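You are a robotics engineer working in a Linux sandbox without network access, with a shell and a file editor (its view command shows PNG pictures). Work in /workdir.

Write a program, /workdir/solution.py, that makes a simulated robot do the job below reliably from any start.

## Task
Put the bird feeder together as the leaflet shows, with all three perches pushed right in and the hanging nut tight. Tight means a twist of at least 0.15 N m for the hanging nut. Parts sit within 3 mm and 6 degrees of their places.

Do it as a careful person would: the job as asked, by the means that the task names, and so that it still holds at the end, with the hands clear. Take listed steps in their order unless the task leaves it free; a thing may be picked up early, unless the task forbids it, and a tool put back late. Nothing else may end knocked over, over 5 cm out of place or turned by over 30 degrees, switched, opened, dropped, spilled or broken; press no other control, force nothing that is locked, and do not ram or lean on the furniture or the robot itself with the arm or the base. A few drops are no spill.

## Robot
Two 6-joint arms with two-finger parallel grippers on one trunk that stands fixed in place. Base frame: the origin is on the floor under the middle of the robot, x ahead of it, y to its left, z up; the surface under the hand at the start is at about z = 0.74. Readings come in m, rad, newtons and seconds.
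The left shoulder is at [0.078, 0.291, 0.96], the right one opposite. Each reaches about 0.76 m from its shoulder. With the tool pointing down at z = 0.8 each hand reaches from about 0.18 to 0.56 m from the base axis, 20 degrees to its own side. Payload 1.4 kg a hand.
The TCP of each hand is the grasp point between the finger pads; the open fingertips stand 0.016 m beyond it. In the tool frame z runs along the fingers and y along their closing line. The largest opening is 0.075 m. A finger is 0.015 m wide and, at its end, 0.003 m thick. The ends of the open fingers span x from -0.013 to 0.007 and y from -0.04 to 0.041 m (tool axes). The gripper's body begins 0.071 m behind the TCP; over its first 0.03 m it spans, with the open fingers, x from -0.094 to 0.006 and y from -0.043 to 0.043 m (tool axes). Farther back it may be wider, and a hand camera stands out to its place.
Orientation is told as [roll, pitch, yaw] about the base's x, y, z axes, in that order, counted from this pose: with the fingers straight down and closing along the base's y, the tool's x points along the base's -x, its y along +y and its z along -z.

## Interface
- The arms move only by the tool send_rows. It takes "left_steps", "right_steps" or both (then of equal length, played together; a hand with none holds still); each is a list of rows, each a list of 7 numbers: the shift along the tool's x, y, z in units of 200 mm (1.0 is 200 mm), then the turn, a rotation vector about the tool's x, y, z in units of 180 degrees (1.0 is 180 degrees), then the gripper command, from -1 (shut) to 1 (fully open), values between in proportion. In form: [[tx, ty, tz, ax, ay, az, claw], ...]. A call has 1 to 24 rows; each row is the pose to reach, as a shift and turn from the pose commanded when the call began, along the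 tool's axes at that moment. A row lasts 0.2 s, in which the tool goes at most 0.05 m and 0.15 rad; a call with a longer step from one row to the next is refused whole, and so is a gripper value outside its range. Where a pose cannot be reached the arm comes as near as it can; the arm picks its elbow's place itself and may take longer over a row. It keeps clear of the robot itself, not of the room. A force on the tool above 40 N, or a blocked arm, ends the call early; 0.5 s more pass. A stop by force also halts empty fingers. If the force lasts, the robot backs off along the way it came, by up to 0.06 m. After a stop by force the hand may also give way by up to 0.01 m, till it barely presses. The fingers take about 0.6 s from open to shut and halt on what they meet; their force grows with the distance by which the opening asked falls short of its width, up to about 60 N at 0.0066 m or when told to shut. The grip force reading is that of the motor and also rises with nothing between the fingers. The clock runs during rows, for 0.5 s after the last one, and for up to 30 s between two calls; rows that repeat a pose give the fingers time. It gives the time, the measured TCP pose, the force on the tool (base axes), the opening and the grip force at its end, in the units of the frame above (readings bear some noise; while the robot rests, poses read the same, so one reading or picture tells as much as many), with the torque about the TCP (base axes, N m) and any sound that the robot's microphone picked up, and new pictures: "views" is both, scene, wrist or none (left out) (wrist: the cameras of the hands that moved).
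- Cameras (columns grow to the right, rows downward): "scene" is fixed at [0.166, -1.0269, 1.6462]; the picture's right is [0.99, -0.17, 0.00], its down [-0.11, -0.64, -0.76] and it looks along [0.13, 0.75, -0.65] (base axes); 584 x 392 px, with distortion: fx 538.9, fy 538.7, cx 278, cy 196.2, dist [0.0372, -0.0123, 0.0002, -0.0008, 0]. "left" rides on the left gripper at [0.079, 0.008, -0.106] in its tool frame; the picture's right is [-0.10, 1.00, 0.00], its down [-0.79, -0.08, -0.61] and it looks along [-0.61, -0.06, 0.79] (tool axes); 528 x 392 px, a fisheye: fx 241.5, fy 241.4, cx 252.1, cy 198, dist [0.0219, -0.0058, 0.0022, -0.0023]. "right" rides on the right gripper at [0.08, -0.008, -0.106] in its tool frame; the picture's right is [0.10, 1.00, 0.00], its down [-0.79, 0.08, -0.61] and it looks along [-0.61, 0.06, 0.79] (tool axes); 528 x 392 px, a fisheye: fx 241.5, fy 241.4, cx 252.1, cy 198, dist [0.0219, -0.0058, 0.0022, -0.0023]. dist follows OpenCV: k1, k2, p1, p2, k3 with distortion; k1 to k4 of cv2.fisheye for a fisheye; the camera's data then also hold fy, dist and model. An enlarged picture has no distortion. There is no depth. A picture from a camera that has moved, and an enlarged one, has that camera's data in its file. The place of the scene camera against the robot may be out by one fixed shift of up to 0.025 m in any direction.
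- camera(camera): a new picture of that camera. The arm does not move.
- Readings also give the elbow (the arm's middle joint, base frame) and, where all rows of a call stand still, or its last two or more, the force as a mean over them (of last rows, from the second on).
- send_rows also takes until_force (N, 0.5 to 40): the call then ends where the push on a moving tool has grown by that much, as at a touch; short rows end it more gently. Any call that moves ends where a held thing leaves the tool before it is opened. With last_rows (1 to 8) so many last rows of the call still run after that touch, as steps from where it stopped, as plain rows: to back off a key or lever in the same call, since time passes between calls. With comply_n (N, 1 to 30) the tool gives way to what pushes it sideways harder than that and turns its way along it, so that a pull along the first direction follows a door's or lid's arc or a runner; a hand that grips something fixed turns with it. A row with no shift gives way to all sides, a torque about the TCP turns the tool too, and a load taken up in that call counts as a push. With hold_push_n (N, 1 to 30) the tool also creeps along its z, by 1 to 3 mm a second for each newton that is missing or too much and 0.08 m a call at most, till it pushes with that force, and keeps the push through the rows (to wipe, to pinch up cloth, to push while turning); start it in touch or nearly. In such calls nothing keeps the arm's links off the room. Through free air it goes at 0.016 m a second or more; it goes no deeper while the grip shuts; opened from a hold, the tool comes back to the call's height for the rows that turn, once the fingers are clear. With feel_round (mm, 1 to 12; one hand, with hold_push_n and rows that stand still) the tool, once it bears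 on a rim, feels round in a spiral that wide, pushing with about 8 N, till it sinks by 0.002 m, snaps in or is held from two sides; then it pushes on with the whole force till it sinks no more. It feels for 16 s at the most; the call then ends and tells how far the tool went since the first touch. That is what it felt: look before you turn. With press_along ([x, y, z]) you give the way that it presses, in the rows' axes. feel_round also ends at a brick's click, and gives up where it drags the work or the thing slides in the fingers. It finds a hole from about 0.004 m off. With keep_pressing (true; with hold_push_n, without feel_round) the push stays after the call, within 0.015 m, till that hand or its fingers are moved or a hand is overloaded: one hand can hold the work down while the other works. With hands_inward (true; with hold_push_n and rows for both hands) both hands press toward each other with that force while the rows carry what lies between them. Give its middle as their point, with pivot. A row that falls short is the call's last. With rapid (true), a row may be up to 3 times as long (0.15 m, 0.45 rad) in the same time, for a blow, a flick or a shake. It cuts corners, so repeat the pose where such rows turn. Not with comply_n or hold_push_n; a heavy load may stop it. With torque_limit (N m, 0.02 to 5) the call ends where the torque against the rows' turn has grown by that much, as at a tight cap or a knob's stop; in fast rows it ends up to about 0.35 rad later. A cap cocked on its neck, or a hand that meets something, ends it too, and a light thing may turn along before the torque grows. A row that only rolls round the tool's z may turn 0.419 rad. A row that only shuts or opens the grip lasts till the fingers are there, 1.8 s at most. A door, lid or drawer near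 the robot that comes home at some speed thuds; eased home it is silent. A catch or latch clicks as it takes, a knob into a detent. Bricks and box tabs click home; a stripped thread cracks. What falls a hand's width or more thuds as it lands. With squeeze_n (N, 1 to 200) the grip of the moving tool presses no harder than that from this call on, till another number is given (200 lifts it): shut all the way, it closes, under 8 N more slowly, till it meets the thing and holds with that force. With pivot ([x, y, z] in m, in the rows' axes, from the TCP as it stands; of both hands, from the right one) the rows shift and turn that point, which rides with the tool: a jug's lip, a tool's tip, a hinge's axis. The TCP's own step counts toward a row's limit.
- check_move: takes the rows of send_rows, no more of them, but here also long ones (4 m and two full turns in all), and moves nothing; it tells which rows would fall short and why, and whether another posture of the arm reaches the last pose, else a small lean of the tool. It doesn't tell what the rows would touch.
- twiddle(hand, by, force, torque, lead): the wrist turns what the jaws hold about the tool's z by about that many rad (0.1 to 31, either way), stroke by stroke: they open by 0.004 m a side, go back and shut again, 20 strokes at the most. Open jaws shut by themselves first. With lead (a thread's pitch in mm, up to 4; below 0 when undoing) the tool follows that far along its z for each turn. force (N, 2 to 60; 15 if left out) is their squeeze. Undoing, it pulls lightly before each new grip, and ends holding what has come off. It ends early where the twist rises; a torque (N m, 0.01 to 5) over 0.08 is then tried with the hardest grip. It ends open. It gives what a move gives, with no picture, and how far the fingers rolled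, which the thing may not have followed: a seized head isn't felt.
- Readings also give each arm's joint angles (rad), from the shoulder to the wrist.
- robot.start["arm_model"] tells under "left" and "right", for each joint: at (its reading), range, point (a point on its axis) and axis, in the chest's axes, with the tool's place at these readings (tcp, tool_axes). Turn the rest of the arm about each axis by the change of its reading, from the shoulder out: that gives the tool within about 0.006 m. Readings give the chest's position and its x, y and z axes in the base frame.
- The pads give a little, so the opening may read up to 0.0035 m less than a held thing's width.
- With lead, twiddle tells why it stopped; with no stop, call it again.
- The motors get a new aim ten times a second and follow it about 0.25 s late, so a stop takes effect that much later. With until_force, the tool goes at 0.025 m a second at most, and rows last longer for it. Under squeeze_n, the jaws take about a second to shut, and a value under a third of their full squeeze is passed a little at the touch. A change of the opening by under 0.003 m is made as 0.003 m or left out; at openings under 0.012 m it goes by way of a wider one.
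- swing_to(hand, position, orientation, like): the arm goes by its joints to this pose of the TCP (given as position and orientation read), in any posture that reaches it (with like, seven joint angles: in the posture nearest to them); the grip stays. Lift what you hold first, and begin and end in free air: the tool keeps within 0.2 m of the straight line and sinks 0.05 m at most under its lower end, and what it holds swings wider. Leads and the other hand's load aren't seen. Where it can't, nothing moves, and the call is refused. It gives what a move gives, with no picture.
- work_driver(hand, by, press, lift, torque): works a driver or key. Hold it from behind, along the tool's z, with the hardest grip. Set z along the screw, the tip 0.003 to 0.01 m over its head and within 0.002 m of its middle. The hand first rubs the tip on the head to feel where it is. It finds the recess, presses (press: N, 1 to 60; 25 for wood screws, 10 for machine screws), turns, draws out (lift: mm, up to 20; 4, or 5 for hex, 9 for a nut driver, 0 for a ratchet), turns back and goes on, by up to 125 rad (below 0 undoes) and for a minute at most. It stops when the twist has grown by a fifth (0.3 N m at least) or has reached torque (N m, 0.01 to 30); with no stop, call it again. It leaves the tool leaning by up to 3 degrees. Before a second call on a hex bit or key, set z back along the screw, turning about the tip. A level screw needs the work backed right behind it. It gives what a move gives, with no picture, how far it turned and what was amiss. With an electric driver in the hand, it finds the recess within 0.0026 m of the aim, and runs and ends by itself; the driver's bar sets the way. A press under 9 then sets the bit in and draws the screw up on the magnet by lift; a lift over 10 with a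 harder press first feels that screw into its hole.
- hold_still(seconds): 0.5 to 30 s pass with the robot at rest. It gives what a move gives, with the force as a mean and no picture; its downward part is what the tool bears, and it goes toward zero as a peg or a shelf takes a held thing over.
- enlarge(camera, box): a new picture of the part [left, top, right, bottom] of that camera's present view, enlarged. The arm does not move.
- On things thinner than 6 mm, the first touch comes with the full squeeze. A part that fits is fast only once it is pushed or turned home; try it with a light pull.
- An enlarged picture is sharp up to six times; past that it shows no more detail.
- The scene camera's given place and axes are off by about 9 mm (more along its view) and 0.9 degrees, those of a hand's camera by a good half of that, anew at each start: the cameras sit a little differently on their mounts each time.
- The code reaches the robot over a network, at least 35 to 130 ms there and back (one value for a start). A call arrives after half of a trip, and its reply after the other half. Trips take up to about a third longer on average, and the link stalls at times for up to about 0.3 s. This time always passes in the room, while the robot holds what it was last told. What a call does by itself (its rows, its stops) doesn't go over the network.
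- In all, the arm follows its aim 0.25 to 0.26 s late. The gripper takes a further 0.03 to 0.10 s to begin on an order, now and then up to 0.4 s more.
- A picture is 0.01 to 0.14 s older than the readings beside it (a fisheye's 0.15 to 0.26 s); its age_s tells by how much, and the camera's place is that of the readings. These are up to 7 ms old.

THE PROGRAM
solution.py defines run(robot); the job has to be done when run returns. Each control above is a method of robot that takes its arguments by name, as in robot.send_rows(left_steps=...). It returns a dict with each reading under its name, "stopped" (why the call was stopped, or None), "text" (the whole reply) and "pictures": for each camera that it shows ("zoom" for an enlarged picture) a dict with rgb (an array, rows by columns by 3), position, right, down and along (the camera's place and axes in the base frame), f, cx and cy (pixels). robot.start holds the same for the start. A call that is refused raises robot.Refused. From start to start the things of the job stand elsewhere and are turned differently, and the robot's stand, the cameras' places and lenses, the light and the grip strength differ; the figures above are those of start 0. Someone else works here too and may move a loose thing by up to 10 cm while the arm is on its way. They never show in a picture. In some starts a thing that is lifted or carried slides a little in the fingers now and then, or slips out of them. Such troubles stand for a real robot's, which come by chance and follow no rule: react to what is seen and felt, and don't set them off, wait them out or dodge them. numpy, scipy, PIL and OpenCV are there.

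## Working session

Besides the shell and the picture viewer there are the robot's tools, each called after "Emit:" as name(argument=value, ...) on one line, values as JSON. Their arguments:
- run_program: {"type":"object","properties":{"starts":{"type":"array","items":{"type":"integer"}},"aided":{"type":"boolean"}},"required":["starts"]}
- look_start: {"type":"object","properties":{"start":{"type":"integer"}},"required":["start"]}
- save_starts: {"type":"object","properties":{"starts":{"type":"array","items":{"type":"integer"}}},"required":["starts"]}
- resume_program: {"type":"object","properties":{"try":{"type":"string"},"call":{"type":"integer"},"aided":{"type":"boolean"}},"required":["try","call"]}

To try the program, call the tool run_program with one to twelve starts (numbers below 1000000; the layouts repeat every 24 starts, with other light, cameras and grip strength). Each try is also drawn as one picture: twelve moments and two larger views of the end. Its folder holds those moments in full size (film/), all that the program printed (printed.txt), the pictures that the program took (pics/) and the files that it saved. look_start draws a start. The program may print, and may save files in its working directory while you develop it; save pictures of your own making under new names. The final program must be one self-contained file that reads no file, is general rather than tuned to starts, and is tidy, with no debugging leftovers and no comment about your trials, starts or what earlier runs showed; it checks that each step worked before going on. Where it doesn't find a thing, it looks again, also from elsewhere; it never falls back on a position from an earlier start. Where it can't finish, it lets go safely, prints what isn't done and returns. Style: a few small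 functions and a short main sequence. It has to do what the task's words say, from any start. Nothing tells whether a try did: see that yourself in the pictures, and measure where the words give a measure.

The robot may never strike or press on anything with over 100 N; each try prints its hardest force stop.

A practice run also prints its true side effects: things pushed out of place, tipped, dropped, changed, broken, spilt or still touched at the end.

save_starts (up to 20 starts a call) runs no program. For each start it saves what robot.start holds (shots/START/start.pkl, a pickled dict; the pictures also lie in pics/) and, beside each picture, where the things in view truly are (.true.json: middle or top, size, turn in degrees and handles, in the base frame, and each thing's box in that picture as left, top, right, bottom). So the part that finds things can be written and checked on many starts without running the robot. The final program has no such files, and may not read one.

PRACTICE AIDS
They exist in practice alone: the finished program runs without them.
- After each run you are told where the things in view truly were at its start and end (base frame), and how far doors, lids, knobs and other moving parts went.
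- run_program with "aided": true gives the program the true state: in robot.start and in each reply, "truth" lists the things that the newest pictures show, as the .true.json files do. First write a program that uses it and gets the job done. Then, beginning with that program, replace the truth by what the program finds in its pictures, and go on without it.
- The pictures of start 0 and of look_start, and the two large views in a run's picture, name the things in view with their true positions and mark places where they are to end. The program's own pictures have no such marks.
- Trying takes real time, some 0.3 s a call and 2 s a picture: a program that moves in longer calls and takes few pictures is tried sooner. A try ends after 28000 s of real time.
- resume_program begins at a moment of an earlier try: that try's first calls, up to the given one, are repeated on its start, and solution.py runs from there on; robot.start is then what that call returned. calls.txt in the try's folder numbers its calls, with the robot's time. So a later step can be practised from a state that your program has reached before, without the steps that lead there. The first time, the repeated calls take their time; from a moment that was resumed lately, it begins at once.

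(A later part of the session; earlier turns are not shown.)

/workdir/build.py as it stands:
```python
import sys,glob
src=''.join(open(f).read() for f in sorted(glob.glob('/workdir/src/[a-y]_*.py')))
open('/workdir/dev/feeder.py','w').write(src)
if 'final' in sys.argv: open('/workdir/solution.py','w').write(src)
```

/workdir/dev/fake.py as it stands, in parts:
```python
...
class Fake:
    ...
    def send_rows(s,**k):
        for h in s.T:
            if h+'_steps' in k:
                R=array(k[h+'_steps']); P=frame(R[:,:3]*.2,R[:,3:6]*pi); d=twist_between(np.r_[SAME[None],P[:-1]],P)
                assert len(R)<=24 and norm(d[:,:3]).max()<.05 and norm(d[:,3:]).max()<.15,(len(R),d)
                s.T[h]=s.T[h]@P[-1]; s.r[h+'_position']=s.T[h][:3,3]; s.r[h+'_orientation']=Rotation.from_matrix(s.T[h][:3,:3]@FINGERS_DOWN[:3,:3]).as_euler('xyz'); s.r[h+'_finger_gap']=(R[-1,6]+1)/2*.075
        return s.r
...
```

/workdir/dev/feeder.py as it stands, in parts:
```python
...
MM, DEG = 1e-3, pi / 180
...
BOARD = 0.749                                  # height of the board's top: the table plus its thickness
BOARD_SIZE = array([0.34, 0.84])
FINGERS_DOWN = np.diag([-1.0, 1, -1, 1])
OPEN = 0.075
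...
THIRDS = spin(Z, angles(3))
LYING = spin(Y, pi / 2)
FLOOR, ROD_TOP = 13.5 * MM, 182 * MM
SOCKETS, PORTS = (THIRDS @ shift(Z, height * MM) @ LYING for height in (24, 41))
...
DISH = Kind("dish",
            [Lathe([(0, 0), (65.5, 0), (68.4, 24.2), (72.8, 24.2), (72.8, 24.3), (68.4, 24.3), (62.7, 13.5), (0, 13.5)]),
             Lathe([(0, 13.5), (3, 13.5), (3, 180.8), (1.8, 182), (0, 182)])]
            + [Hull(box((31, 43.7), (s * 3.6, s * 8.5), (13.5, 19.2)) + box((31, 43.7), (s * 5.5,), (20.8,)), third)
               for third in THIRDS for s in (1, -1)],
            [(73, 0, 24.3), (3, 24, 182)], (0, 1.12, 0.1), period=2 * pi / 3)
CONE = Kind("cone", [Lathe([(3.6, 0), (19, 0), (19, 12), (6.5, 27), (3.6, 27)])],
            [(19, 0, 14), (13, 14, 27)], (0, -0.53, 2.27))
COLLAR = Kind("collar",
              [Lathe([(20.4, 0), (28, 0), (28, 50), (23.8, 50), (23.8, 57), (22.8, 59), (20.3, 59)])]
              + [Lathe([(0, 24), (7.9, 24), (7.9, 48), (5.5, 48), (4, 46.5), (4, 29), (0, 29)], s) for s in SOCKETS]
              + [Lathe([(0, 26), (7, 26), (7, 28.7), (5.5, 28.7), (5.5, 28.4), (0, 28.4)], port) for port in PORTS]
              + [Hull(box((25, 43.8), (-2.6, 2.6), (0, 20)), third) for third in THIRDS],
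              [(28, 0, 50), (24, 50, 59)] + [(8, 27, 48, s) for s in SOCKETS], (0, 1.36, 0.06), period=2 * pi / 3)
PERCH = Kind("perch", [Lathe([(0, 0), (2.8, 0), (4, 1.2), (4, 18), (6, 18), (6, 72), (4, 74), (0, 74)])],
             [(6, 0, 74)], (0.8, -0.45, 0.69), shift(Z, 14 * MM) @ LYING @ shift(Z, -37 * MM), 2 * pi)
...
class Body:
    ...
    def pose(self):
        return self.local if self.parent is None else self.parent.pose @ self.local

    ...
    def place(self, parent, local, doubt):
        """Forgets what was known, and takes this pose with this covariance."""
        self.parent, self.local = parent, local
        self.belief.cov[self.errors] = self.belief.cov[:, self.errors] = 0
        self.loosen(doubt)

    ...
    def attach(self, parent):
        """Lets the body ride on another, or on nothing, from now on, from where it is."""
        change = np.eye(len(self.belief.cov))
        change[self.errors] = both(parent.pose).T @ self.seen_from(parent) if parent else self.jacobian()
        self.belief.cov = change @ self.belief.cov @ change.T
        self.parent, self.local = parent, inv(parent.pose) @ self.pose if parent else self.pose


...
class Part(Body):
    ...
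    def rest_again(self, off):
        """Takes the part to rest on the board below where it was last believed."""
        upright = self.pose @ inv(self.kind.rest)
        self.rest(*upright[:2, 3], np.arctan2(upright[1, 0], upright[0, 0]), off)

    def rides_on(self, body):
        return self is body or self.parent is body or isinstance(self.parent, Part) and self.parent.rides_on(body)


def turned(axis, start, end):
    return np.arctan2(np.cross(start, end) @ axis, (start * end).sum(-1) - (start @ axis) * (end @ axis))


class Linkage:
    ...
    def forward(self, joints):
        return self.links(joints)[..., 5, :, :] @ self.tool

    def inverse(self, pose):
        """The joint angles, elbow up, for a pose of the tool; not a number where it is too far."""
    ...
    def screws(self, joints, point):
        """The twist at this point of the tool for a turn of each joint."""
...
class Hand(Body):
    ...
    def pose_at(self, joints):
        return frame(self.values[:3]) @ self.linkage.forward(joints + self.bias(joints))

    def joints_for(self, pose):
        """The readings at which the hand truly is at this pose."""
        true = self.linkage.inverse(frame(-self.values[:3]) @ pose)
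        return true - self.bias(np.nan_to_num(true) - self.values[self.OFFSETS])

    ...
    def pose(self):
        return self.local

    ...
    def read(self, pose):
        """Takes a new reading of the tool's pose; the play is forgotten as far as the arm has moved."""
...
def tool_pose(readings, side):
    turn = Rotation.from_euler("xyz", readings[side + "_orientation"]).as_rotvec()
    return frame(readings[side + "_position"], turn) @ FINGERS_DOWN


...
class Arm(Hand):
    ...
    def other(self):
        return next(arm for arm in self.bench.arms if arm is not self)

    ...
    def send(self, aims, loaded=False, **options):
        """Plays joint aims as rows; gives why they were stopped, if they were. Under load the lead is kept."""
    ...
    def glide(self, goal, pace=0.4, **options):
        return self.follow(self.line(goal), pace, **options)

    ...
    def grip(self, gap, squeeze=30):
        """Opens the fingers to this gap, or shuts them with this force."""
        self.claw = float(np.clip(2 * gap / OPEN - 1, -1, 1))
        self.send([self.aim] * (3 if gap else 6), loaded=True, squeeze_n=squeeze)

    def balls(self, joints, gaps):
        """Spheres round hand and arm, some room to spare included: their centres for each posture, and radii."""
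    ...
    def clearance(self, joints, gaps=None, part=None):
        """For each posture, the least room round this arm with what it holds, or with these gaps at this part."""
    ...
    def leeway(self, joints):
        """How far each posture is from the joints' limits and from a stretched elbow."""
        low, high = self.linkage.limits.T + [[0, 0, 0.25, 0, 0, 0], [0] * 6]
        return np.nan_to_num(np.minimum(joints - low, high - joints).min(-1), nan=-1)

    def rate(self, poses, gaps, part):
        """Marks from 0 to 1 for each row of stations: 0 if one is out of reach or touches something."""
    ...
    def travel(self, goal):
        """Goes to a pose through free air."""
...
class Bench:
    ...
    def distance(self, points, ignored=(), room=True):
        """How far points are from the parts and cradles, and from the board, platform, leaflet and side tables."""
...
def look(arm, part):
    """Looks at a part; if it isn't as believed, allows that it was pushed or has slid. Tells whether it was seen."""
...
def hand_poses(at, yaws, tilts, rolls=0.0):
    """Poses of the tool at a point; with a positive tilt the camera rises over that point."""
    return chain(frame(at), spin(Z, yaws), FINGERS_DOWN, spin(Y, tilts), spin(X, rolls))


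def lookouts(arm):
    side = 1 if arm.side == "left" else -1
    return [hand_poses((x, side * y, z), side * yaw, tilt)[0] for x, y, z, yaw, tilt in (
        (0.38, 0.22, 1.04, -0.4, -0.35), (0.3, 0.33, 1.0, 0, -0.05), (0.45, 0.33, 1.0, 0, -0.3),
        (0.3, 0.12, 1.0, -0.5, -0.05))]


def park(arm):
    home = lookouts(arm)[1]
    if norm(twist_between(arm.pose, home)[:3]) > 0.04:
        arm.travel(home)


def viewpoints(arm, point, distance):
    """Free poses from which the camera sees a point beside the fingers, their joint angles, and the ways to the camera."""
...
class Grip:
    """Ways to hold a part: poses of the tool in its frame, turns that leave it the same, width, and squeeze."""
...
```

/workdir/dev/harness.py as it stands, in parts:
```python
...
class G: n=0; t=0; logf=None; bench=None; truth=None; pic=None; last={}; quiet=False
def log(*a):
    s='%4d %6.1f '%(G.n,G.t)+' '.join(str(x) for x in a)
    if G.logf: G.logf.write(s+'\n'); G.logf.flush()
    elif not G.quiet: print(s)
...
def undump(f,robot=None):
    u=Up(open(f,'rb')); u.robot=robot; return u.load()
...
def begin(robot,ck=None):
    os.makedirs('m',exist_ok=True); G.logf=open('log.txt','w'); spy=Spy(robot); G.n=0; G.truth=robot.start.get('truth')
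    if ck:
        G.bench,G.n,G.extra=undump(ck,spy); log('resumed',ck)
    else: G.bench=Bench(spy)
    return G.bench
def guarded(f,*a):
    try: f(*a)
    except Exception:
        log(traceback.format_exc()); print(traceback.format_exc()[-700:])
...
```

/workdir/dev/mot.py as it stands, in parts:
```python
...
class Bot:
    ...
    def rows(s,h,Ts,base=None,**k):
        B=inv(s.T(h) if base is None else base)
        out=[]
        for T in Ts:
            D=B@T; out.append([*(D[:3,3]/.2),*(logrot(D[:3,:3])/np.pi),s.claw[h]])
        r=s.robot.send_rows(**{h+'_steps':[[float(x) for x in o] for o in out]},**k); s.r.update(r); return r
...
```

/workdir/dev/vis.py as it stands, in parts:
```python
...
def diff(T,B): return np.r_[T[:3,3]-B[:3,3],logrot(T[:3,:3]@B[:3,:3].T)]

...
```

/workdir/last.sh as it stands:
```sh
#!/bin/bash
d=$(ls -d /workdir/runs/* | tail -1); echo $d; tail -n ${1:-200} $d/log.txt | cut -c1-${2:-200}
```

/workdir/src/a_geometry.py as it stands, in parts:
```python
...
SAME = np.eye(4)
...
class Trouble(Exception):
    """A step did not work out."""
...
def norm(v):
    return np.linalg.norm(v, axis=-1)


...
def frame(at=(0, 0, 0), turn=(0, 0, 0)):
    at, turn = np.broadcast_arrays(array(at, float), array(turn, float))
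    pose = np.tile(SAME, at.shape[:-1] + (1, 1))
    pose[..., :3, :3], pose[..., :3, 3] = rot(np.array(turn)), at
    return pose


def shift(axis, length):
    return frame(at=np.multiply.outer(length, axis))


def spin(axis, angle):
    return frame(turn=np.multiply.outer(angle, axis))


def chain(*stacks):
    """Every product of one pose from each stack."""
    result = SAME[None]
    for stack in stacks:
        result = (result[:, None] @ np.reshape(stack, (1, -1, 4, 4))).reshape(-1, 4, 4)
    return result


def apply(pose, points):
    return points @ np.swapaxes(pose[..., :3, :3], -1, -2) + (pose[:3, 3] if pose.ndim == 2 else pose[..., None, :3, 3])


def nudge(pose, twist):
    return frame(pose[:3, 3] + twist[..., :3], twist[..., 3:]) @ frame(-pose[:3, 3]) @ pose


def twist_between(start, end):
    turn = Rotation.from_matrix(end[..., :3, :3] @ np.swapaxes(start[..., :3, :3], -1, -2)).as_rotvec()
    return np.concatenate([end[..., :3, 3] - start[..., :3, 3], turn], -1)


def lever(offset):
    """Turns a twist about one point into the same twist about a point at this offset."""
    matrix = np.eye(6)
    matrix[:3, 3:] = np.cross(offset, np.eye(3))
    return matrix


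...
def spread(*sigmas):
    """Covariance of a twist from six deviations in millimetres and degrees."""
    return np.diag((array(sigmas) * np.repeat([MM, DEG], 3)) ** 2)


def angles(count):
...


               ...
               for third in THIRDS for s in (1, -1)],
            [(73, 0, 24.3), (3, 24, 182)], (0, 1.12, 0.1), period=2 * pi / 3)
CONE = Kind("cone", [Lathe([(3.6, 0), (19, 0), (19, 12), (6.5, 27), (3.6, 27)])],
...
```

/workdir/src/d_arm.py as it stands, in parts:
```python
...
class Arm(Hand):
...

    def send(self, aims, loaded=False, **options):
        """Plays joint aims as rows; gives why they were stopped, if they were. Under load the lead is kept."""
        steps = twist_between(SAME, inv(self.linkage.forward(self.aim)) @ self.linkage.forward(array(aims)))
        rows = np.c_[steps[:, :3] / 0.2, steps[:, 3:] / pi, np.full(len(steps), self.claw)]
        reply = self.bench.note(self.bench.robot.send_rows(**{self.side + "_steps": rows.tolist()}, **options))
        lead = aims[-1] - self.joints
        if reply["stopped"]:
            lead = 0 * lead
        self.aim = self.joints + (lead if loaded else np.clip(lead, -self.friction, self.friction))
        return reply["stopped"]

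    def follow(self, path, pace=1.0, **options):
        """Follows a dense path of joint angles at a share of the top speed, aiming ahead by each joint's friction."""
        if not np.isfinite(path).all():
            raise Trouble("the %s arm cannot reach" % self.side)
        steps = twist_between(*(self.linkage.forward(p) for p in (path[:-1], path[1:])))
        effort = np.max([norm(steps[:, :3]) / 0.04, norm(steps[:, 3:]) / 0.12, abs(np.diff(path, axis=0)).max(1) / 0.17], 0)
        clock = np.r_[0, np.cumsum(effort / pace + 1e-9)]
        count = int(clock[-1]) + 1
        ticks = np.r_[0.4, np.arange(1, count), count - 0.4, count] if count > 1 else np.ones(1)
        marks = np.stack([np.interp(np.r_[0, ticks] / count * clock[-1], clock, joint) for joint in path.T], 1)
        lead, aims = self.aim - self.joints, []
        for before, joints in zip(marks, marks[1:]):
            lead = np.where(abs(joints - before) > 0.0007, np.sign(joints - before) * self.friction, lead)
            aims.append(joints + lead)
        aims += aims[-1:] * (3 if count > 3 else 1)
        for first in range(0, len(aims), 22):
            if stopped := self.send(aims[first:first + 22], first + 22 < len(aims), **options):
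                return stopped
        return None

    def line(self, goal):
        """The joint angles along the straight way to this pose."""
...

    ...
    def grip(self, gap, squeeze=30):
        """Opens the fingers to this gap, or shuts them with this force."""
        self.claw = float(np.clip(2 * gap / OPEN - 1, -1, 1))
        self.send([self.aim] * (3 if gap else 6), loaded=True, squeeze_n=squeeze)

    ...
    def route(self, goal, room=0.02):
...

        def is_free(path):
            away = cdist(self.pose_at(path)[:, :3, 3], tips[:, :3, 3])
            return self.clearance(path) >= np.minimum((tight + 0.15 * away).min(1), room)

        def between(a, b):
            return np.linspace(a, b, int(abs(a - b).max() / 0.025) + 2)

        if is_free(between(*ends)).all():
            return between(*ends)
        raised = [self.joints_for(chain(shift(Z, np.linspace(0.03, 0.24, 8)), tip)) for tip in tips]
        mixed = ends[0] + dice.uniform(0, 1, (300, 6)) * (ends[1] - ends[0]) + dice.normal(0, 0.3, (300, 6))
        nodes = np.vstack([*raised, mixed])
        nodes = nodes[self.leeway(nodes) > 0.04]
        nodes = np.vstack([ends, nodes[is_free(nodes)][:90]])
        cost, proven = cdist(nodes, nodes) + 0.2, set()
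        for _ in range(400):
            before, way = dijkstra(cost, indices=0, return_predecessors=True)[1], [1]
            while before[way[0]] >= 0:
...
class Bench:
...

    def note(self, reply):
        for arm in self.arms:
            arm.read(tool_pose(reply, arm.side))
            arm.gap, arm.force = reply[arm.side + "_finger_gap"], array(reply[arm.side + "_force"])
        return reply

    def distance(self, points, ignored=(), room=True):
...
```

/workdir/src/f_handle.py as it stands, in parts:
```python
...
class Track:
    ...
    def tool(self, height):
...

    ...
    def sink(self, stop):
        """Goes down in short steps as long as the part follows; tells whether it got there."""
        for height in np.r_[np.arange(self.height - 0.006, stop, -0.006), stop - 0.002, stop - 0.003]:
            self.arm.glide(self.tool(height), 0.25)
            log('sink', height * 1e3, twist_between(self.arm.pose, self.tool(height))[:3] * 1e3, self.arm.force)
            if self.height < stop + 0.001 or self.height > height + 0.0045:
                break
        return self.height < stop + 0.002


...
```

Emit:
resume_program(try="022_start9", call=133)

```text
start 9: the program ran to its end; ended at 228 s after 1 calls; force stops 0; side effects: none; picture: runs/023_start9/film.png
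truly, at the start (base frame, m): feeder dish middle [0.296, 0.043, 0.84], turned 131.0 degrees; seed cone middle [0.241, 0.199, 0.762], turned -175.0 degrees; port collar middle [0.27, 0.307, 0.778], turned 85.0 degrees; perch middle [0.308, -0.151, 0.763], turned -90.0 degrees; perch middle [0.309, -0.211, 0.763], turned -90.0 degrees; perch middle [0.309, -0.271, 0.763], turned -90.0 degrees; seed tube middle [0.372, 0.2, 0.791], turned -163.0 degrees; feeder roof middle [0.461, -0.164, 0.765], turned -109.0 degrees; hanging nut middle [0.42, -0.306, 0.758], turned -112.0 degrees; bird feeder parts board middle [0.376, 0.019, 0.751], turned -90.0 degrees; bird feeder leaflet middle [0.71, 0.114, 0.873], turned -103.0 degrees
truly, at the end (base frame, m): feeder dish middle [0.296, 0.043, 0.84], turned 131.0 degrees; seed cone middle [0.297, 0.043, 0.776], turned 73.0 degrees; port collar middle [0.289, 0.046, 0.792], turned -109.0 degrees; perch middle [0.308, -0.151, 0.763], turned -90.0 degrees; perch middle [0.309, -0.211, 0.763], turned -90.0 degrees; perch middle [0.309, -0.271, 0.763], turned -90.0 degrees; seed tube middle [0.372, 0.2, 0.791], turned -163.0 degrees; feeder roof middle [0.461, -0.164, 0.765], turned -109.0 degrees; hanging nut middle [0.42, -0.306, 0.758], turned -112.0 degrees; bird feeder parts board middle [0.376, 0.019, 0.751], turned -90.0 degrees; sponge middle [0.535, -0.655, 0.896]; coffee bean beaker middle [0.39, -0.75, 0.92], turned 90.0 degrees
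  try: f(*a)
         ~^^^^
  File "solution.py", line 11, in go
    pick(arm,part,g,g.poses[m.argmax()]); log('gap',arm.gap); mark('perch_held')
    ~~~~^^^^^^^^^^^^^^^^^^^^^^^^^^^^^^^^
  File "/workdir/dev/feeder.py", line 1150, in pick
    local = inv(grasp(arm, part, grip, hold))
                ~~~~~^^^^^^^^^^^^^^^^^^^^^^^
  File "/workdir/dev/feeder.py", line 1136, in grasp
    above, at = best_way(arm, part, array([LIFT, SAME]) @ part.pose, grip, hold)
                ~~~~~~~~^^^^^^^^^^^^^^^^^^^^^^^^^^^^^^^^^^^^^^^^^^^^^^^^^^^^^^^^
  File "/workdir/dev/feeder.py", line 1124, in best_way
    raise Trouble("the %s arm cannot reach" % arm.side)
feeder.Trouble: the right arm cannot reach
```

```bash
cd /workdir; ./last.sh 60 200
```

```text
/workdir/runs/023_start9
 133    0.0 resumed /workdir/runs/022_start9/ck_collar_done.pkl
 133    0.0 marks [0. 0. 0. 0. 0. 0.]
 133    0.0 marks [0. 0. 0. 0. 0. 0.]
 133    0.0 marks [0. 0. 0. 0. 0. 0.]
 134  227.5 Traceback (most recent call last):
  File "/workdir/dev/harness.py", line 82, in guarded
    try: f(*a)
         ~^^^^
  File "solution.py", line 11, in go
    pick(arm,part,g,g.poses[m.argmax()]); log('gap',arm.gap); mark('perch_held')
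    ~~~~^^^^^^^^^^^^^^^^^^^^^^^^^^^^^^^^
  File "/workdir/dev/feeder.py", line 1150, in pick
    local = inv(grasp(arm, part, grip, hold))
                ~~~~~^^^^^^^^^^^^^^^^^^^^^^^
  File "/workdir/dev/feeder.py", line 1136, in grasp
    above, at = best_way(arm, part, array([LIFT, SAME]) @ part.pose, grip, hold)
                ~~~~~~~~^^^^^^^^^^^^^^^^^^^^^^^^^^^^^^^^^^^^^^^^^^^^^^^^^^^^^^^^
  File "/workdir/dev/feeder.py", line 1124, in best_way
    raise Trouble("the %s arm cannot reach" % arm.side)
feeder.Trouble: the right arm cannot reach
```

```bash
cd /workdir; cat dev/fake.py; python3 - <<'E'
import sys; sys.path.insert(0,'dev')
from harness import *
b,n,_=undump('runs/022_start9/ck_collar_done.pkl'); arm=b.right
b.cradles=[(p.pose@shift(X,.009),.011,z*MM,(z+6)*MM) for p in b.perches for z in (20,60.5)]
part=min(b.perches,key=lambda p:-p.pose[1,3]); print(part.pose.round(3))
g=Grip(chain(shift(Z,.049),LYING,spin(Z,pi),spin(Y,array([-25,-15,-5,0,5,12])*DEG),shift(Z,-.011)),spin(Z,angles(36)),12,60); g.gap=.026
P=part.pose@g.poses; j=arm.joints_for(P); print(arm.leeway(j)); print(arm.clearance(j,[g.gap,g.width],part)*1e3)
c,r=arm.balls(j,[g.gap,g.width]); d=b.distance(c,[part])-r; print(d.argmin(1), c[np.arange(6),d.argmin(1)]*1e3)
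for s in b.collar.pose@SOCKETS:
  for k in (1,3,4):
    P=s@shift(Z,.03)@g.turns@g.poses[k]; j=arm.joints_for(P); ok=arm.leeway(j)>.04
    if ok.any():
        c,r=arm.balls(j[ok],[.019,g.width]); d=b.distance(c,[part])-r; print(k,np.flatnonzero(ok),(d.min(1)*1e3).round(),d.argmin(1))
E
```

```text
"a kinematic stand-in for smoke tests"
from harness import *
class Fake:
    class Refused(Exception): pass
    def __init__(s,n):
        s.start=pickle.load(open(f'/workdir/shots/{n}/start.pkl','rb')); s.T={h:tool_pose(s.start,h) for h in('left','right')}; s.r=dict(s.start,stopped=None,text='',pictures={})
        s.mount={h:inv(s.T[h])@Picture(s.start['pictures'][h]).read_pose for h in s.T}
    def send_rows(s,**k):
        for h in s.T:
            if h+'_steps' in k:
                R=array(k[h+'_steps']); P=frame(R[:,:3]*.2,R[:,3:6]*pi); d=twist_between(np.r_[SAME[None],P[:-1]],P)
                assert len(R)<=24 and norm(d[:,:3]).max()<.05 and norm(d[:,3:]).max()<.15,(len(R),d)
                s.T[h]=s.T[h]@P[-1]; s.r[h+'_position']=s.T[h][:3,3]; s.r[h+'_orientation']=Rotation.from_matrix(s.T[h][:3,:3]@FINGERS_DOWN[:3,:3]).as_euler('xyz'); s.r[h+'_finger_gap']=(R[-1,6]+1)/2*.075
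        return s.r
    def camera(s,camera):
        C=s.T[camera]@s.mount[camera]; return dict(pictures={camera:dict(s.start['pictures'][camera],position=C[:3,3],right=C[:3,0],down=C[:3,1],along=C[:3,2])})
    def enlarge(s,camera,box):
        assert 0<=box[0]<box[2]<=528 and 0<=box[1]<box[3]<=392,box
        return dict(pictures={'zoom':s.camera(camera)['pictures'][camera]})
[[ 0.    0.   -1.    0.34]
 [ 0.   -1.   -0.   -0.15]
 [-1.   -0.   -0.    0.77]
 [ 0.    0.    0.    1.  ]]
[0.49 0.64 0.81 0.89 0.92 0.79]
[-27.   -13.88   4.65   4.47   4.31   4.15]
[71 71 15 15 15 43] [[ 165.69 -151.69  841.94]
 [ 181.05 -151.68  863.35]
 [ 291.89 -143.65  762.49]
 [ 291.7  -143.64  762.83]
 [ 291.55 -143.64  763.19]
 [ 291.39 -159.64  763.71]]
1 [ 0  1  2  3  4  5  6 32 33 34 35] [  7.   3.   3.  -3. -33. -52. -52.   0.   2.   3.   3.] [14 52  0 72 72 72 72 28 28 28 24]
3 [ 0  1  2  3  4  5  6  7 33 34 35] [-21. -13. -15.   0. -24. -52. -52. -52.   1. -15. -13.] [57 56 56 38 72 72 72 73 10 58 58]
4 [ 0  1  2  3  4  5  6  7  8 33 34 35] [-17. -10. -15.  -1. -21. -49. -52. -49. -52.  -0. -14. -11.] [57 56 56 38 72 72 72 73 73 10 58 58]
1 [ 0  1  2 30 31 32 33 34 35] [ -6.  -8. -12. -52. -52. -35. -20. -13.  -8.] [71 71 71 72 72 72 71 71 71]
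3 [ 0  1  2 30 31 32 33 34 35] [-21. -13. -15. -43. -26. -20.   0. -15. -13.] [57 56 56 73 72 72 10 58 58]
4 [ 0  1  2 30 31 32 33 34 35] [-17. -11. -14. -41. -21.  -8.  -1. -15. -10.] [57 56 56 73 71 72 10 58 58]
```

```bash
cd /workdir; cat > /tmp/t1.py <<'E'
import sys; sys.path.insert(0,'dev')
from harness import *
b,n,_=undump('runs/022_start9/ck_collar_done.pkl'); arm=b.right
for a in b.arms: a.values[:9]=0
for p in b.parts: p.known=p in (b.dish,b.collar)
b.board[1,0]=.66; b.collar.local=shift(Z,FLOOR); part=b.perches[0]
print('heading   ',np.arange(-30,151,15))
for W in ((.28,.05),(.33,0),(.38,-.05),(.43,-.12),(.43,0),(.5,-.1)):
  for tilt in (-25,-15,-5,5,12):
    hold=chain(shift(Z,.05),LYING,spin(Z,pi),spin(Y,tilt*DEG),shift(Z,-.011))[0]; out=[]
    for h in np.arange(-30,151,15):
        b.dish.local=frame((*W,BOARD),Z*(h+180)*DEG); rolls=np.arange(-60,61,5)
        P=(b.collar.pose@SOCKETS[0])@shift(Z,array([.06,.03]))@(spin(Z,rolls*DEG)@hold)[:,None]
        j=arm.joints_for(P.reshape(-1,4,4)); lw=arm.leeway(j).reshape(-1,2).min(1); c=arm.clearance(np.nan_to_num(j),[.012,.018],part).reshape(-1,2).min(1)
        c[lw<.12]=-9; k=c.argmax(); out.append('%3d/%d'%(rolls[k],c[k]*1e3+.5) if c[k]>0 else '   . ')
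    print(W,'%3d'%tilt,' '.join(out))
E
python3 /tmp/t1.py
```

```text
heading    [-30 -15   0  15  30  45  60  75  90 105 120 135 150]
(0.28, 0.05) -25    .     .     .     .     .     .  -40/4   0/10   0/10   0/10   0/10   0/10    . 
(0.28, 0.05) -15    .     .     .     .     .     .  -20/6   0/8   0/8   0/8   0/8   0/8   0/8
(0.28, 0.05)  -5    .     .     .     .     .  -50/2 -30/4 -30/4 -30/4  30/1  30/3  30/4  30/4
(0.28, 0.05)   5    .     .     .     .  -35/3 -35/3 -35/3 -35/3  35/3    .     .     .   35/2
(0.28, 0.05)  12    .     .     .     .  -45/2 -45/2 -45/2    .     .     .     .     .     . 
(0.33, 0) -25    .     .     .     .     .  -45/3   0/10   0/10   0/10   0/10   0/10   0/10    . 
(0.33, 0) -15    .     .     .     .     .  -25/5   0/8   0/8   0/8   0/8   0/8   0/8    . 
(0.33, 0)  -5    .     .     .     .  -30/2 -30/4 -30/4 -30/4 -30/4  30/4  30/4  30/4  60/1
(0.33, 0)   5    .  -35/3 -35/3 -35/3  35/3  35/3  35/3  35/3  35/1    .   35/3  35/3  35/3
(0.33, 0)  12    .  -40/2 -40/2 -45/2 -45/2 -45/2  40/2  40/2    .     .     .   40/1  45/2
(0.38, -0.05) -25    .     .     .     .  -45/3   0/10   0/10   0/10   0/10   0/10   0/10    .     . 
(0.38, -0.05) -15  20/6    .     .     .  -20/6   0/8   0/8   0/8   0/8   0/8   0/8 -10/4    . 
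(0.38, -0.05)  -5    .     .     .  -30/4 -30/4  30/4  30/4 -30/4  30/4  30/4  30/4  30/4    . 
(0.38, -0.05)   5 -35/3 -35/3 -35/3  35/3  35/3  35/3  35/3  35/3  35/3  35/3  35/3  35/3    . 
(0.38, -0.05)  12 -45/2 -45/2 -45/2 -45/2 -45/2  45/2  45/2  45/2  45/2  45/2  45/2  45/2  60/1
(0.43, -0.12) -25   0/10  15/8    .  -15/8   0/10   0/10   0/10   0/10   0/10   0/10    .     .     . 
(0.43, -0.12) -15   0/8   0/8   0/8   0/8   0/8   0/8   0/8   0/8   0/8   0/8   0/8    .     . 
(0.43, -0.12)  -5 -30/4  30/4  30/4  30/4  30/4  30/4 -30/4  30/4  30/4  30/4  30/4    .     . 
(0.43, -0.12)   5 -35/3 -35/3 -35/3  35/3  35/3  35/3  35/3  35/3  35/3  35/3  35/3  60/1    . 
(0.43, -0.12)  12 -45/2 -45/2 -45/2 -45/2  45/2  45/2  45/2  45/2  45/2  45/2  45/2  50/1    . 
(0.43, 0) -25   0/10  15/8    .  -15/8   0/10   0/10   0/10   0/10   0/10   0/10   0/10    .     . 
(0.43, 0) -15   0/8   0/8   0/8   0/8   0/8   0/8   0/8   0/8   0/8   0/8   0/8   0/8    . 
(0.43, 0)  -5 -30/4 -30/4 -30/4  30/4  30/4  30/4 -30/4  30/4  30/4  30/4  30/4  30/4    . 
(0.43, 0)   5 -35/3 -35/3 -35/3 -35/3  35/3  35/3  35/3  35/3  35/3  35/3  35/3  35/3  60/1
(0.43, 0)  12 -45/2 -45/2 -45/2 -45/2 -45/2  40/2  45/2  45/2  45/2  45/2  45/2  45/2  50/1
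(0.5, -0.1) -25   0/10   0/10   0/10   0/10   0/10   0/10   0/10   0/10   0/10   0/10    .     .     . 
(0.5, -0.1) -15   0/8   0/8   0/8   0/8   0/8   0/8   0/8   0/8   0/8   0/8   0/8    .     . 
(0.5, -0.1)  -5 -30/4 -30/4  30/4  30/4  30/4 -30/4  30/4  30/4  30/4  30/4  30/4    .     . 
(0.5, -0.1)   5 -35/3 -35/3 -35/3 -35/3  35/3  35/3  35/3  35/3  35/3  35/3  35/3  60/1    . 
(0.5, -0.1)  12 -45/2 -45/2 -45/2 -45/2    .   45/2  45/2  45/2  45/2  45/2  45/2  50/1    . 
```

```bash
cd /workdir; cat > solution.py <<'E'
import sys; sys.path.insert(0,'/workdir/dev')
from harness import *
def go(b):
    arm=b.right; arm.grip(0); D=[]
    P=hand_poses((.43,-.04,BOARD+.016),.3,-.3)[0]
    arm.travel(shift(Z,.03)@P); arm.glide(shift(Z,-.003)@P,.15)
    base=arm.linkage.forward(arm.joints); q0=arm.joints
    for tw in ([0,0,-8,0,0,0],[0,0,-16,0,0,0],[8,0,-16,0,0,0],[-8,0,-16,0,0,0],[0,8,-16,0,0,0],[0,-8,-16,0,0,0],[0,0,-16,0,0,4],[0,0,-16,0,0,-4],[0,0,-24,0,0,0],[12,0,-24,0,0,0],[-12,0,-24,0,0,0],[0,12,-24,0,0,0],[0,-12,-24,0,0,0],[0,0,-8,0,0,0]):
        aim=arm.linkage.inverse(nudge(base,array(tw)/U)); st=arm.send(np.linspace(arm.aim,aim,4)[[1,2,3,3,3]],True); arm.aim=aim
        W=np.r_[G.reply['right_force'],G.reply['right_wrist_torque']]; tau=arm.linkage.screws(arm.joints,np.zeros(3))@W
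        log(tw,st,'F',W,'lead',(aim-arm.joints)*1e3,'tau',tau,'dq',(arm.joints-q0)*1e3); D.append((aim-arm.joints,tau))
    D=array(D)
    for k in range(6): log(k,np.polyfit(D[:,0,k],D[:,1,k],1),np.corrcoef(D[:,0,k],D[:,1,k])[0,1])
    arm.glide(shift(Z,.05)@P)
def run(robot):
    b=begin(robot,'/workdir/runs/022_start9/ck_collar_done.pkl'); guarded(go,b)
E
```

```text
(no output)
```

Emit:
resume_program(try="022_start9", call=133)

```text
start 9: the program ran to its end; ended at 260 s after 18 calls; force stops 0; side effects: none; picture: runs/024_start9/film.png
truly, at the start (base frame, m): feeder dish middle [0.296, 0.043, 0.84], turned 131.0 degrees; seed cone middle [0.241, 0.199, 0.762], turned -175.0 degrees; port collar middle [0.27, 0.307, 0.778], turned 85.0 degrees; perch middle [0.308, -0.151, 0.763], turned -90.0 degrees; perch middle [0.309, -0.211, 0.763], turned -90.0 degrees; perch middle [0.309, -0.271, 0.763], turned -90.0 degrees; seed tube middle [0.372, 0.2, 0.791], turned -163.0 degrees; feeder roof middle [0.461, -0.164, 0.765], turned -109.0 degrees; hanging nut middle [0.42, -0.306, 0.758], turned -112.0 degrees; bird feeder parts board middle [0.376, 0.019, 0.751], turned -90.0 degrees; bird feeder leaflet middle [0.71, 0.114, 0.873], turned -103.0 degrees
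truly, at the end (base frame, m): feeder dish middle [0.296, 0.043, 0.84], turned 131.0 degrees; port collar middle [0.289, 0.046, 0.792], turned -109.0 degrees; perch middle [0.308, -0.151, 0.763], turned -90.0 degrees; perch middle [0.309, -0.211, 0.763], turned -90.0 degrees; perch middle [0.309, -0.271, 0.763], turned -90.0 degrees; seed tube middle [0.372, 0.2, 0.791], turned -163.0 degrees; feeder roof middle [0.461, -0.164, 0.765], turned -109.0 degrees; hanging nut middle [0.421, -0.305, 0.758], turned -112.0 degrees; bird feeder parts board middle [0.376, 0.019, 0.751], turned -90.0 degrees; bird feeder leaflet middle [0.71, 0.114, 0.873], turned -103.0 degrees
```

```bash
cd /workdir; ./last.sh 60 260
```

```text
/workdir/runs/024_start9
 133    0.0 resumed /workdir/runs/022_start9/ck_collar_done.pkl
 137  236.1 [0, 0, -8, 0, 0, 0] None F [-1.4  -2.    2.    0.04  0.02  0.01] lead [-0.45 10.24  3.41 -6.21  0.07 -1.57] tau [-0.35 -0.44  0.36  0.47  0.08 -0.05] dq [  0.48   6.71   2.45 -16.6   -0.06   1.6 ]
 138  237.7 [0, 0, -16, 0, 0, 0] None F [-3.2  -2.3   7.1  -0.01  0.05 -0.03] lead [ -0.32  26.44   8.39 -27.38   0.11  -1.45] tau [-0.02 -2.31 -0.25  0.71 -0.04 -0.  ] dq [  0.35   8.03   2.32 -17.8   -0.1    1.48]
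 139  239.5 [8, 0, -16, 0, 0, 0] None F [-3.2  -1.8   6.3  -0.05  0.07 -0.02] lead [ -6.41  31.79   0.71 -38.31  -2.6   -3.75] tau [ 0.17 -1.99 -0.12  0.73 -0.08 -0.  ] dq [ -3.93  23.47 -30.19  12.01  -0.77  -6.04]
 140  241.1 [-8, 0, -16, 0, 0, 0] None F [ 0.6  -1.2   7.7  -0.07  0.05  0.  ] lead [  4.27  16.62  25.5  -13.01  -5.78  13.73] tau [-0.61 -3.27 -1.8  -0.21  0.23 -0.06] dq [  6.44  -2.33  24.11 -50.31   9.27  -3.58]
 141  242.7 [0, 8, -16, 0, 0, 0] None F [-2.5  -3.7   5.5  -0.02  0.04  0.02] lead [  5.5   30.64   1.74 -26.6   -9.97  15.35] tau [-0.67 -1.58  0.24  0.84  0.23 -0.13] dq [  9.05  19.   -20.46  -3.53  14.71  -1.56]
 142  244.3 [0, -8, -16, 0, 0, 0] None F [-0.4   1.1   7.7  -0.06  0.04 -0.01] lead [-11.68  16.81  24.25 -14.04  -4.84  -3.56] tau [ 0.51 -3.4  -2.02 -0.35 -0.18  0.06] dq [ -3.11   3.05  14.76 -45.56   0.01 -10.45]
 143  245.9 [0, 0, -16, 0, 0, 4] None F [-3.4  -3.3   6.4  -0.03 -0.02 -0.05] lead [ -3.39  29.5    0.84  -6.55 -11.15 -13.21] tau [-0.36 -1.92  0.15  0.84  0.14 -0.03] dq [  1.17   5.36   9.45 -41.52 -12.43 -54.93]
 144  247.5 [0, 0, -16, 0, 0, -4] None F [-3.5  -1.8   5.6   0.03  0.04  0.06] lead [-0.19 29.54 -0.52 -1.08  5.4  16.18] tau [ 0.34 -1.71  0.06  0.7  -0.18 -0.06] dq [  2.53   5.05  10.5  -38.94  17.96  52.24]
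 145  249.2 [0, 0, -24, 0, 0, 0] None F [-2.8  -2.3   9.9  -0.06  0.07 -0.02] lead [ -1.61  45.95   4.92 -25.1   -6.3   -7.22] tau [-0.12 -3.59 -1.06  0.52  0.02 -0.03] dq [  1.64   6.59   9.65 -42.02   6.31   7.25]
 146  250.8 [12, 0, -24, 0, 0, 0] None F [-5.4  -1.5   9.2  -0.04  0.05 -0.01] lead [-12.19  46.86   4.84 -55.32  -5.62  -1.4 ] tau [ 0.89 -3.01 -0.29  0.99 -0.34  0.04] dq [ -3.22  36.6  -50.99  17.25   0.59 -13.19]
 147  252.4 [-12, 0, -24, 0, 0, 0] None F [-0.7  -1.4  10.7  -0.05  0.01 -0.02] lead [  5.99  29.24  32.84 -10.06 -13.26  15.26] tau [-0.35 -4.44 -2.2  -0.17  0.15 -0.03] dq [ 10.18  -6.26  39.58 -84.47  18.52   0.06]
 148  254.0 [0, 12, -24, 0, 0, 0] None F [-3.   -4.4   9.8  -0.05  0.04  0.04] lead [  6.67  47.95   2.06 -40.7  -22.18  16.93] tau [-0.78 -3.33 -0.54  0.88  0.31 -0.18] dq [ 15.02  27.17 -32.02  -3.27  29.24   3.63]
 149  255.6 [0, -12, -24, 0, 0, 0] None F [-2.2  -0.1  10.6  -0.12  0.03 -0.04] lead [-16.17  30.99  30.68 -18.01  -2.    -7.07] tau [ 0.52 -4.26 -1.94  0.02 -0.15  0.06] dq [ -6.16   0.2   25.92 -70.85  -5.28 -14.07]
 150  257.2 [0, 0, -8, 0, 0, 0] None F [-1.3  -2.1   2.    0.02  0.    0.02] lead [-0.23 13.71 -5.77 21.99  3.34  7.5 ] tau [-0.41 -0.46  0.34  0.44  0.13 -0.08] dq [  0.26   3.24  11.63 -44.8   -3.33  -7.46]
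 150  257.2 0 [-61.65  -0.22] -0.8679189475783945
 150  257.2 1 [-49.84  -1.1 ] -0.47237080253546504
 150  257.2 2 [-69.76   0.02] -0.9359768782195252
 150  257.2 3 [-9.31  0.28] -0.39483416619421374
 150  257.2 4 [-14.58  -0.05] -0.5475551961761785
 150  257.2 5 [-4.33 -0.02] -0.6746883930650096
```

```bash
cd /workdir; python3 - <<'E'
import sys; sys.path.insert(0,'dev'); from ed import *
sub('src/a_geometry.py','[(73, 0, 24.3), (3, 24, 182)]','[(73, 0, 22), (3, 22, 182)]')
cut('src/d_arm.py','    def send(self, aims, loaded','    def follow(','''    def rows(self, aims):
        steps = twist_between(SAME, inv(self.linkage.forward(self.aim)) @ self.linkage.forward(array(aims)))
        return np.c_[steps[:, :3] / 0.2, steps[:, 3:] / pi, np.full(len(steps), self.claw)].tolist()

''')
sub('src/d_arm.py','self.send(aims[first:first + 22], first + 22 < len(aims), **options)','self.bench.send({self: aims[first:first + 22]}, first + 22 < len(aims), **options)',
'self.send([self.aim] * (3 if gap else 6), loaded=True, squeeze_n=squeeze)','self.bench.send({self: [self.aim] * (3 if gap else 6)}, loaded=True, squeeze_n=squeeze)',
'''    def note(self, reply):
        for arm in self.arms:
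            arm.read(tool_pose(reply, arm.side))
            arm.gap, arm.force = reply[arm.side + "_finger_gap"], array(reply[arm.side + "_force"])
        return reply
''','''    def send(self, aims, loaded=False, **options):
        """Plays each arm's joint aims as rows; gives why they were stopped, if they were. Under load the lead is kept."""
        try:
            reply = self.robot.send_rows(**{arm.side + "_steps": arm.rows(aims[arm]) for arm in aims}, **options)
        except self.robot.Refused as why:
            raise Trouble("a move was refused: %s" % why)
        for arm in self.arms:
            arm.read(tool_pose(reply, arm.side))
            arm.gap, arm.force = reply[arm.side + "_finger_gap"], array(reply[arm.side + "_force"])
        for arm in aims:
            lead = (aims[arm][-1] - arm.joints) * (not reply["stopped"])
            arm.aim = arm.joints + (lead if loaded else np.clip(lead, -arm.friction, arm.friction))
        return reply["stopped"]
''',
'''        if is_free(between(*ends)).all():
            return between(*ends)
''','''        straight = self.line(tips[1])
        if self.held and self.leeway(straight).min() > 0.03 and abs(np.diff(straight, axis=0)).max() < 0.3:
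            if is_free(straight).all():
                return straight
        if is_free(between(*ends)).all():
            return between(*ends)
''')
sub('src/f_handle.py',"""            log('sink', height * 1e3, twist_between(self.arm.pose, self.tool(height))[:3] * 1e3, self.arm.force)
""","")
E
python3 build.py; python3 - <<'E'
import sys; sys.path.insert(0,'dev')
from harness import *
b,n,_=undump('runs/022_start9/ck_collar_done.pkl'); L=b.right.linkage
q=L.inverse(hand_poses((.35,-.3,.8),0,0)[0]); print(q); print((L.screws(q,np.zeros(3))).round(3)); print(L.limits)
E
```

```text
[-0.    0.46  2.03  0.66  1.57  0.  ]
[[-0.    0.29  0.    0.    0.    1.  ]
 [-0.16 -0.   -0.27 -0.    1.    0.  ]
 [-0.4  -0.   -0.15 -0.    1.   -0.  ]
 [-0.24 -0.    0.04 -0.    1.   -0.  ]
 [ 0.   -0.17 -0.   -1.   -0.   -0.  ]
 [ 0.    0.04  0.    0.    0.   -1.  ]]
[[-2.58  3.02]
 [-1.54  2.06]
 [ 0.03  3.05]
 [-1.54  1.54]
 [ 0.03  3.11]
 [-2.06  2.06]]
```

```bash
cd /workdir; cat > src/f_handle.py <<'E'


# ---------------------------------------------------------------- handling

ROUND = spin(Z, angles(18))
LIFT = shift(Z, 0.045)


class Grip:
    """Ways to hold a part: poses of the tool in its frame, turns that leave it the same, width, squeeze,
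    and how much wider the fingers open."""

    def __init__(self, poses, turns, width, squeeze, slack=22):
        self.poses, self.turns, self.width, self.squeeze = poses, turns, width * MM, squeeze
        self.gap = min((width + slack) * MM, OPEN)


def tip_grips(heights, tilts, yaws=0.0, across=SAME):
    """Poses of the tool that hold with the ends of the fingers at these heights of a part's axis."""
    return chain(shift(Z, array(heights) * MM), across, hand_poses(0 * Z, yaws, array(tilts) * DEG), shift(Z, -0.01))


GRIPS = {
    DISH: Grip(tip_grips((160, 177), (-30, -15, 0), angles(18)), SAME[None], 6, 60),
    CONE: Grip(tip_grips(9.5, (12, 16, 20)), ROUND, 38, 35),
    COLLAR: Grip(tip_grips(46, (12, 16, 20), angles(18)[:6]), THIRDS, 56, 40),
    PERCH: Grip(tip_grips(49.5, (-25, -15, -5, 5, 12), across=inv(LYING)), spin(Z, angles(72)), 12, 60, 8),
}


def rate_ways(arm, part, way, holds):
    """The tool's poses along a part's way for each turn and hold, and their marks."""
    grip = GRIPS[part.kind]
    stations = way @ (grip.turns[:, None] @ holds)[:, :, None]
    return stations, arm.rate(stations, [grip.gap, grip.width], part)


def best_way(arm, part, way, hold):
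    stations, marks = rate_ways(arm, part, way, hold[None])
    if marks.max() == 0:
        raise Trouble("the %s arm cannot reach the %s" % (arm.side, part.kind.name))
    return stations[marks.argmax(), 0]


def from_over(pose):
    return array([LIFT, SAME]) @ pose


class Options:
    """The holds by which an arm can pick a part up."""

    def __init__(self, arm, part):
        holds = GRIPS[part.kind].poses
        marks = rate_ways(arm, part, from_over(part.pose), holds)[1].max(0)
        self.arm, self.part, self.holds, self.marks = arm, part, holds[marks > 0], marks[marks > 0]

    def best(self, way):
        """The best mark for bringing the part along this way, and the hold for it."""
        if not len(self.holds):
            return 0, None
        marks = self.marks * rate_ways(self.arm, self.part, way, self.holds)[1].max(0)
        return marks.max(), self.holds[marks.argmax()]


def grasp(arm, part, hold):
    """Shuts the hand on a part."""
    grip = GRIPS[part.kind]
    arm.grip(grip.gap)
    above, at = best_way(arm, part, from_over(part.pose), hold)
    chosen = inv(part.pose) @ at
    arm.travel(above)
    for height in (0.02, 0):
        if not look(arm, part):
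            raise Trouble("cannot see the " + part.kind.name)
        arm.settle(shift(Z, height) @ part.pose @ chosen, 1.3 * MM + 0.1 * height)
    arm.grip(0, grip.squeeze)
    if abs(arm.gap - grip.width + 0.001) > 0.004:
        raise Trouble("missed the " + part.kind.name)
    return chosen


def pick(arm, part, hold, lift=0.045):
    local = inv(grasp(arm, part, hold))
    part.place(arm, local, lever(local[:3, 3]) @ spread(2, 0.4, 2, 1, 2.5, 1) @ lever(local[:3, 3]).T)
    arm.glide(shift(Z, lift) @ arm.pose)
    if not look(arm, part):
        raise Trouble("lost the " + part.kind.name)


def watch(arm, point, side, distance=0.22):
    """Brings the camera to see a point as nearly as it can from this side or the opposite one, and a little above."""
    poses, joints, sides = viewpoints(arm, point, distance)
    marks = abs(sides @ side) - abs(sides[:, 2] - 0.25) - 0.05 * norm(joints - arm.joints)
    arm.travel(poses[marks.argmax()])


class Track:
    """A straight way of a held part along the z of a frame fixed on another part; stations are heights on it."""

    def __init__(self, arm, part, base, frames, stations):
        self.arm, self.part, self.base, grip = arm, part, base, GRIPS[part.kind]
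        ways = base.pose @ chain(frames, grip.turns)[:, None] @ shift(Z, array(stations))
        marks = arm.rate(ways @ inv(part.local), [grip.gap, grip.width], part)
        if marks.max() == 0:
            raise Trouble("the %s arm cannot bring the %s there" % (arm.side, part.kind.name))
        self.frame = chain(frames, grip.turns)[marks.argmax()]

    def tool(self, height):
        return self.base.pose @ self.frame @ shift(Z, height) @ inv(self.part.local)

    @property
    def height(self):
        return (inv(self.base.pose @ self.frame) @ self.part.pose)[2, 3]

    def settle(self, height, within):
        self.arm.settle(self.tool(height), within, self.part.local[:3, 3], self.part.pose[:3, 2])

    def sink(self, stop):
        """Goes down in short steps as long as the part follows; tells whether it got there."""
        for height in np.r_[np.arange(self.height - 0.006, stop, -0.006), stop - 0.002, stop - 0.003]:
            self.arm.glide(self.tool(height), 0.25)
            if self.height < stop + 0.001 or self.height > height + 0.0045:
                break
        return self.height < stop + 0.002


def let_go(arm, part, parent):
    part.attach(parent)
    arm.grip(GRIPS[part.kind].gap)
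    arm.glide(LIFT @ arm.pose)


def move(arm, part, hold, goal):
    """Sets a part down somewhere else on the board."""
    pick(arm, part, hold, 0.02)
    arm.travel(shift(Z, 0.02) @ goal @ inv(part.local))
    look(arm, part)
    arm.settle(shift(Z, 0.006) @ goal @ inv(part.local), 2 * MM)
    arm.glide(shift(Z, -0.002) @ goal @ inv(part.local), 0.15)
    let_go(arm, part, None)
    part.rest_again(3)
    if not look(arm, part):
        raise Trouble("lost the " + part.kind.name)


def free_places(bench, part, spots):
    """The poses for those spots (x, y, yaw) at which a part, with all that rides on it, would stand free on the board."""
    load = [other for other in bench.parts if other.known and other.rides_on(part)]
    skin = apply(inv(part.pose), np.vstack([apply(other.pose, other.kind.skin) for other in load]))
    skin = np.vstack([skin * [share, share, 1] for share in (0.3, 0.65, 1)])
    on_board = (abs(spots[:, :2] - bench.board.mean(0)) < BOARD_SIZE / 2 - 0.8 * part.kind.bulk[0][1] - 0.01).all(1)
    poses = frame(spots[on_board] * [1, 1, 0] + Z * BOARD, spots[on_board] * Z)
    return poses[bench.distance(apply(poses, skin[skin[:, 2] < 0.09]), load, room=False).min(1, initial=1) > 0.012]


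def arrange(bench, part, plan, good=0.3):
    """Moves a part to where the mark of a plan is best, unless that is good already. A plan is a tuple, mark first."""
    here, dice, carriers = part.local, np.random.default_rng(0), [Options(arm, part) for arm in bench.arms]
    best, chosen = 1.5 * plan()[0], None
    spots = dice.uniform([bench.board[0, 0], -0.3, -pi], [bench.board[1, 0], 0.3, pi], (900, 3))
    for _ in range(3 * int(best < 1.5 * good)):
        for goal in free_places(bench, part, spots):
            part.local = goal
            mark = plan()[0]
            for carrier in carriers * int(mark > best):
                ease, hold = carrier.best(from_over(goal))
                if mark * ease ** 0.3 > best:
                    best, chosen = mark * ease ** 0.3, (carrier.arm, part, hold, goal)
        part.local = here
        if chosen:
            spots = dice.normal([*chosen[3][:2, 3], turned(Z, X, chosen[3][:3, 0])], [0.02, 0.02, 0.25], (50, 3))
    if chosen:
        park(chosen[0].other)
        move(*chosen)
    if plan()[0] == 0:
        raise Trouble("there is no room or reach for it")
    return plan()[1:]
E
cat > src/g_perch.py <<'E'


# ---------------------------------------------------------------- the perches

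HOME, MOUTH = 30 * MM, 48 * MM                     # how far out a tenon's tip is when home, and a socket's mouth
STIFFNESS = array([80, 80, 80, 10, 10, 10])        # of the joints, in N m per rad
BACKSTOPS = chain(shift(Z, -0.028), inv(LYING), spin(Z, array([-20, 0, 20]) * DEG), spin(Y, array([-40, -55]) * DEG),
                  FINGERS_DOWN, spin(Z, angles(8)), shift(Z, -0.016))


def backstop(arm, socket):
    """The mark and the pose, in the socket's frame, for shut fingertips against the collar behind a socket."""
    ways = array([LIFT @ socket @ shift(Z, -0.03), socket @ shift(Z, -0.014)]) @ BACKSTOPS[:, None]
    marks = arm.rate(ways, [0], None)
    return marks.max(), BACKSTOPS[marks.argmax()]


def plan_perch(bench, options):
    taken = [perch.local[:3, 2] for perch in bench.perches if perch.parent is bench.collar]
    plans = [(0, None, None, None)]
    for socket in SOCKETS:
        for option in options * all(way @ socket[:3, 2] < 0.5 for way in taken):
            mark, hold = option.best(bench.collar.pose @ socket @ shift(Z, array([MOUTH + 0.012, HOME])))
            if mark > 0:
                plans.append((mark * backstop(option.arm.other, bench.collar.pose @ socket)[0], option.arm, hold, socket))
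    return max(plans, key=lambda plan: plan[0])
E
python3 build.py; cat > /tmp/t2.py <<'E'
import sys,time; sys.path.insert(0,'dev')
from harness import *
b,n,_=undump('runs/022_start9/ck_collar_done.pkl')
b.cradles=[(p.pose@shift(X,.009),.011,z*MM,(z+6)*MM) for p in b.perches for z in (20,60.5)]
part=min(b.perches,key=lambda p:-p.pose[1,3]); print(GRIPS[PERCH].poses[2].round(2)); print((SOCKETS[0]@BACKSTOPS[8]).round(3))
for a in b.arms: a.joints=a.joints_for(lookouts(a)[1]); a.local=a.pose_at(a.joints)
o=[Options(a,part) for a in b.arms]; print([x.marks for x in o])
def mv(arm,part,hold,goal): print('move',arm.side,goal[:2,3],turned(Z,X,goal[:3,0])/DEG); part.local=goal
F.move=mv; F.park=lambda a:0
t=time.time(); print(plan_perch(b,o)[0],time.time()-t); r=arrange(b,b.dish,lambda:plan_perch(b,o)); print(r[0].side,r[1].round(2),plan_perch(b,o)[0],time.time()-t)
print(backstop(r[0].other,b.collar.pose@r[2]),(b.collar.pose@r[2])[:3,2])
E
python3 /tmp/t2.py
```

```text
[[ 0.09  0.    1.   -0.01]
 [ 0.    1.    0.    0.  ]
 [-1.    0.    0.09  0.05]
 [ 0.    0.    0.    1.  ]]
[[-0.54  0.34  0.77 -0.04]
 [ 0.2   0.94 -0.28  0.  ]
 [-0.82  0.   -0.57  0.03]
 [ 0.    0.    0.    1.  ]]
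[array([0.25, 0.28, 0.11]), array([], dtype=float64)]
0 0.04817366600036621
move left [ 0.44 -0.01] 70.86628480647802
left [[-0.09  0.    1.   -0.01]
 [ 0.    1.    0.    0.  ]
 [-1.    0.   -0.09  0.05]
 [ 0.    0.    0.    1.  ]] 0.16365676554813774 10.369067430496216
(np.float64(0.9546472016611937), array([[ 0.  , -0.64,  0.77, -0.01],
       [ 1.  ,  0.  ,  0.  ,  0.  ],
       [-0.  ,  0.77,  0.64, -0.04],
       [ 0.  ,  0.  ,  0.  ,  1.  ]])) [0.33 0.94 0.01]
```

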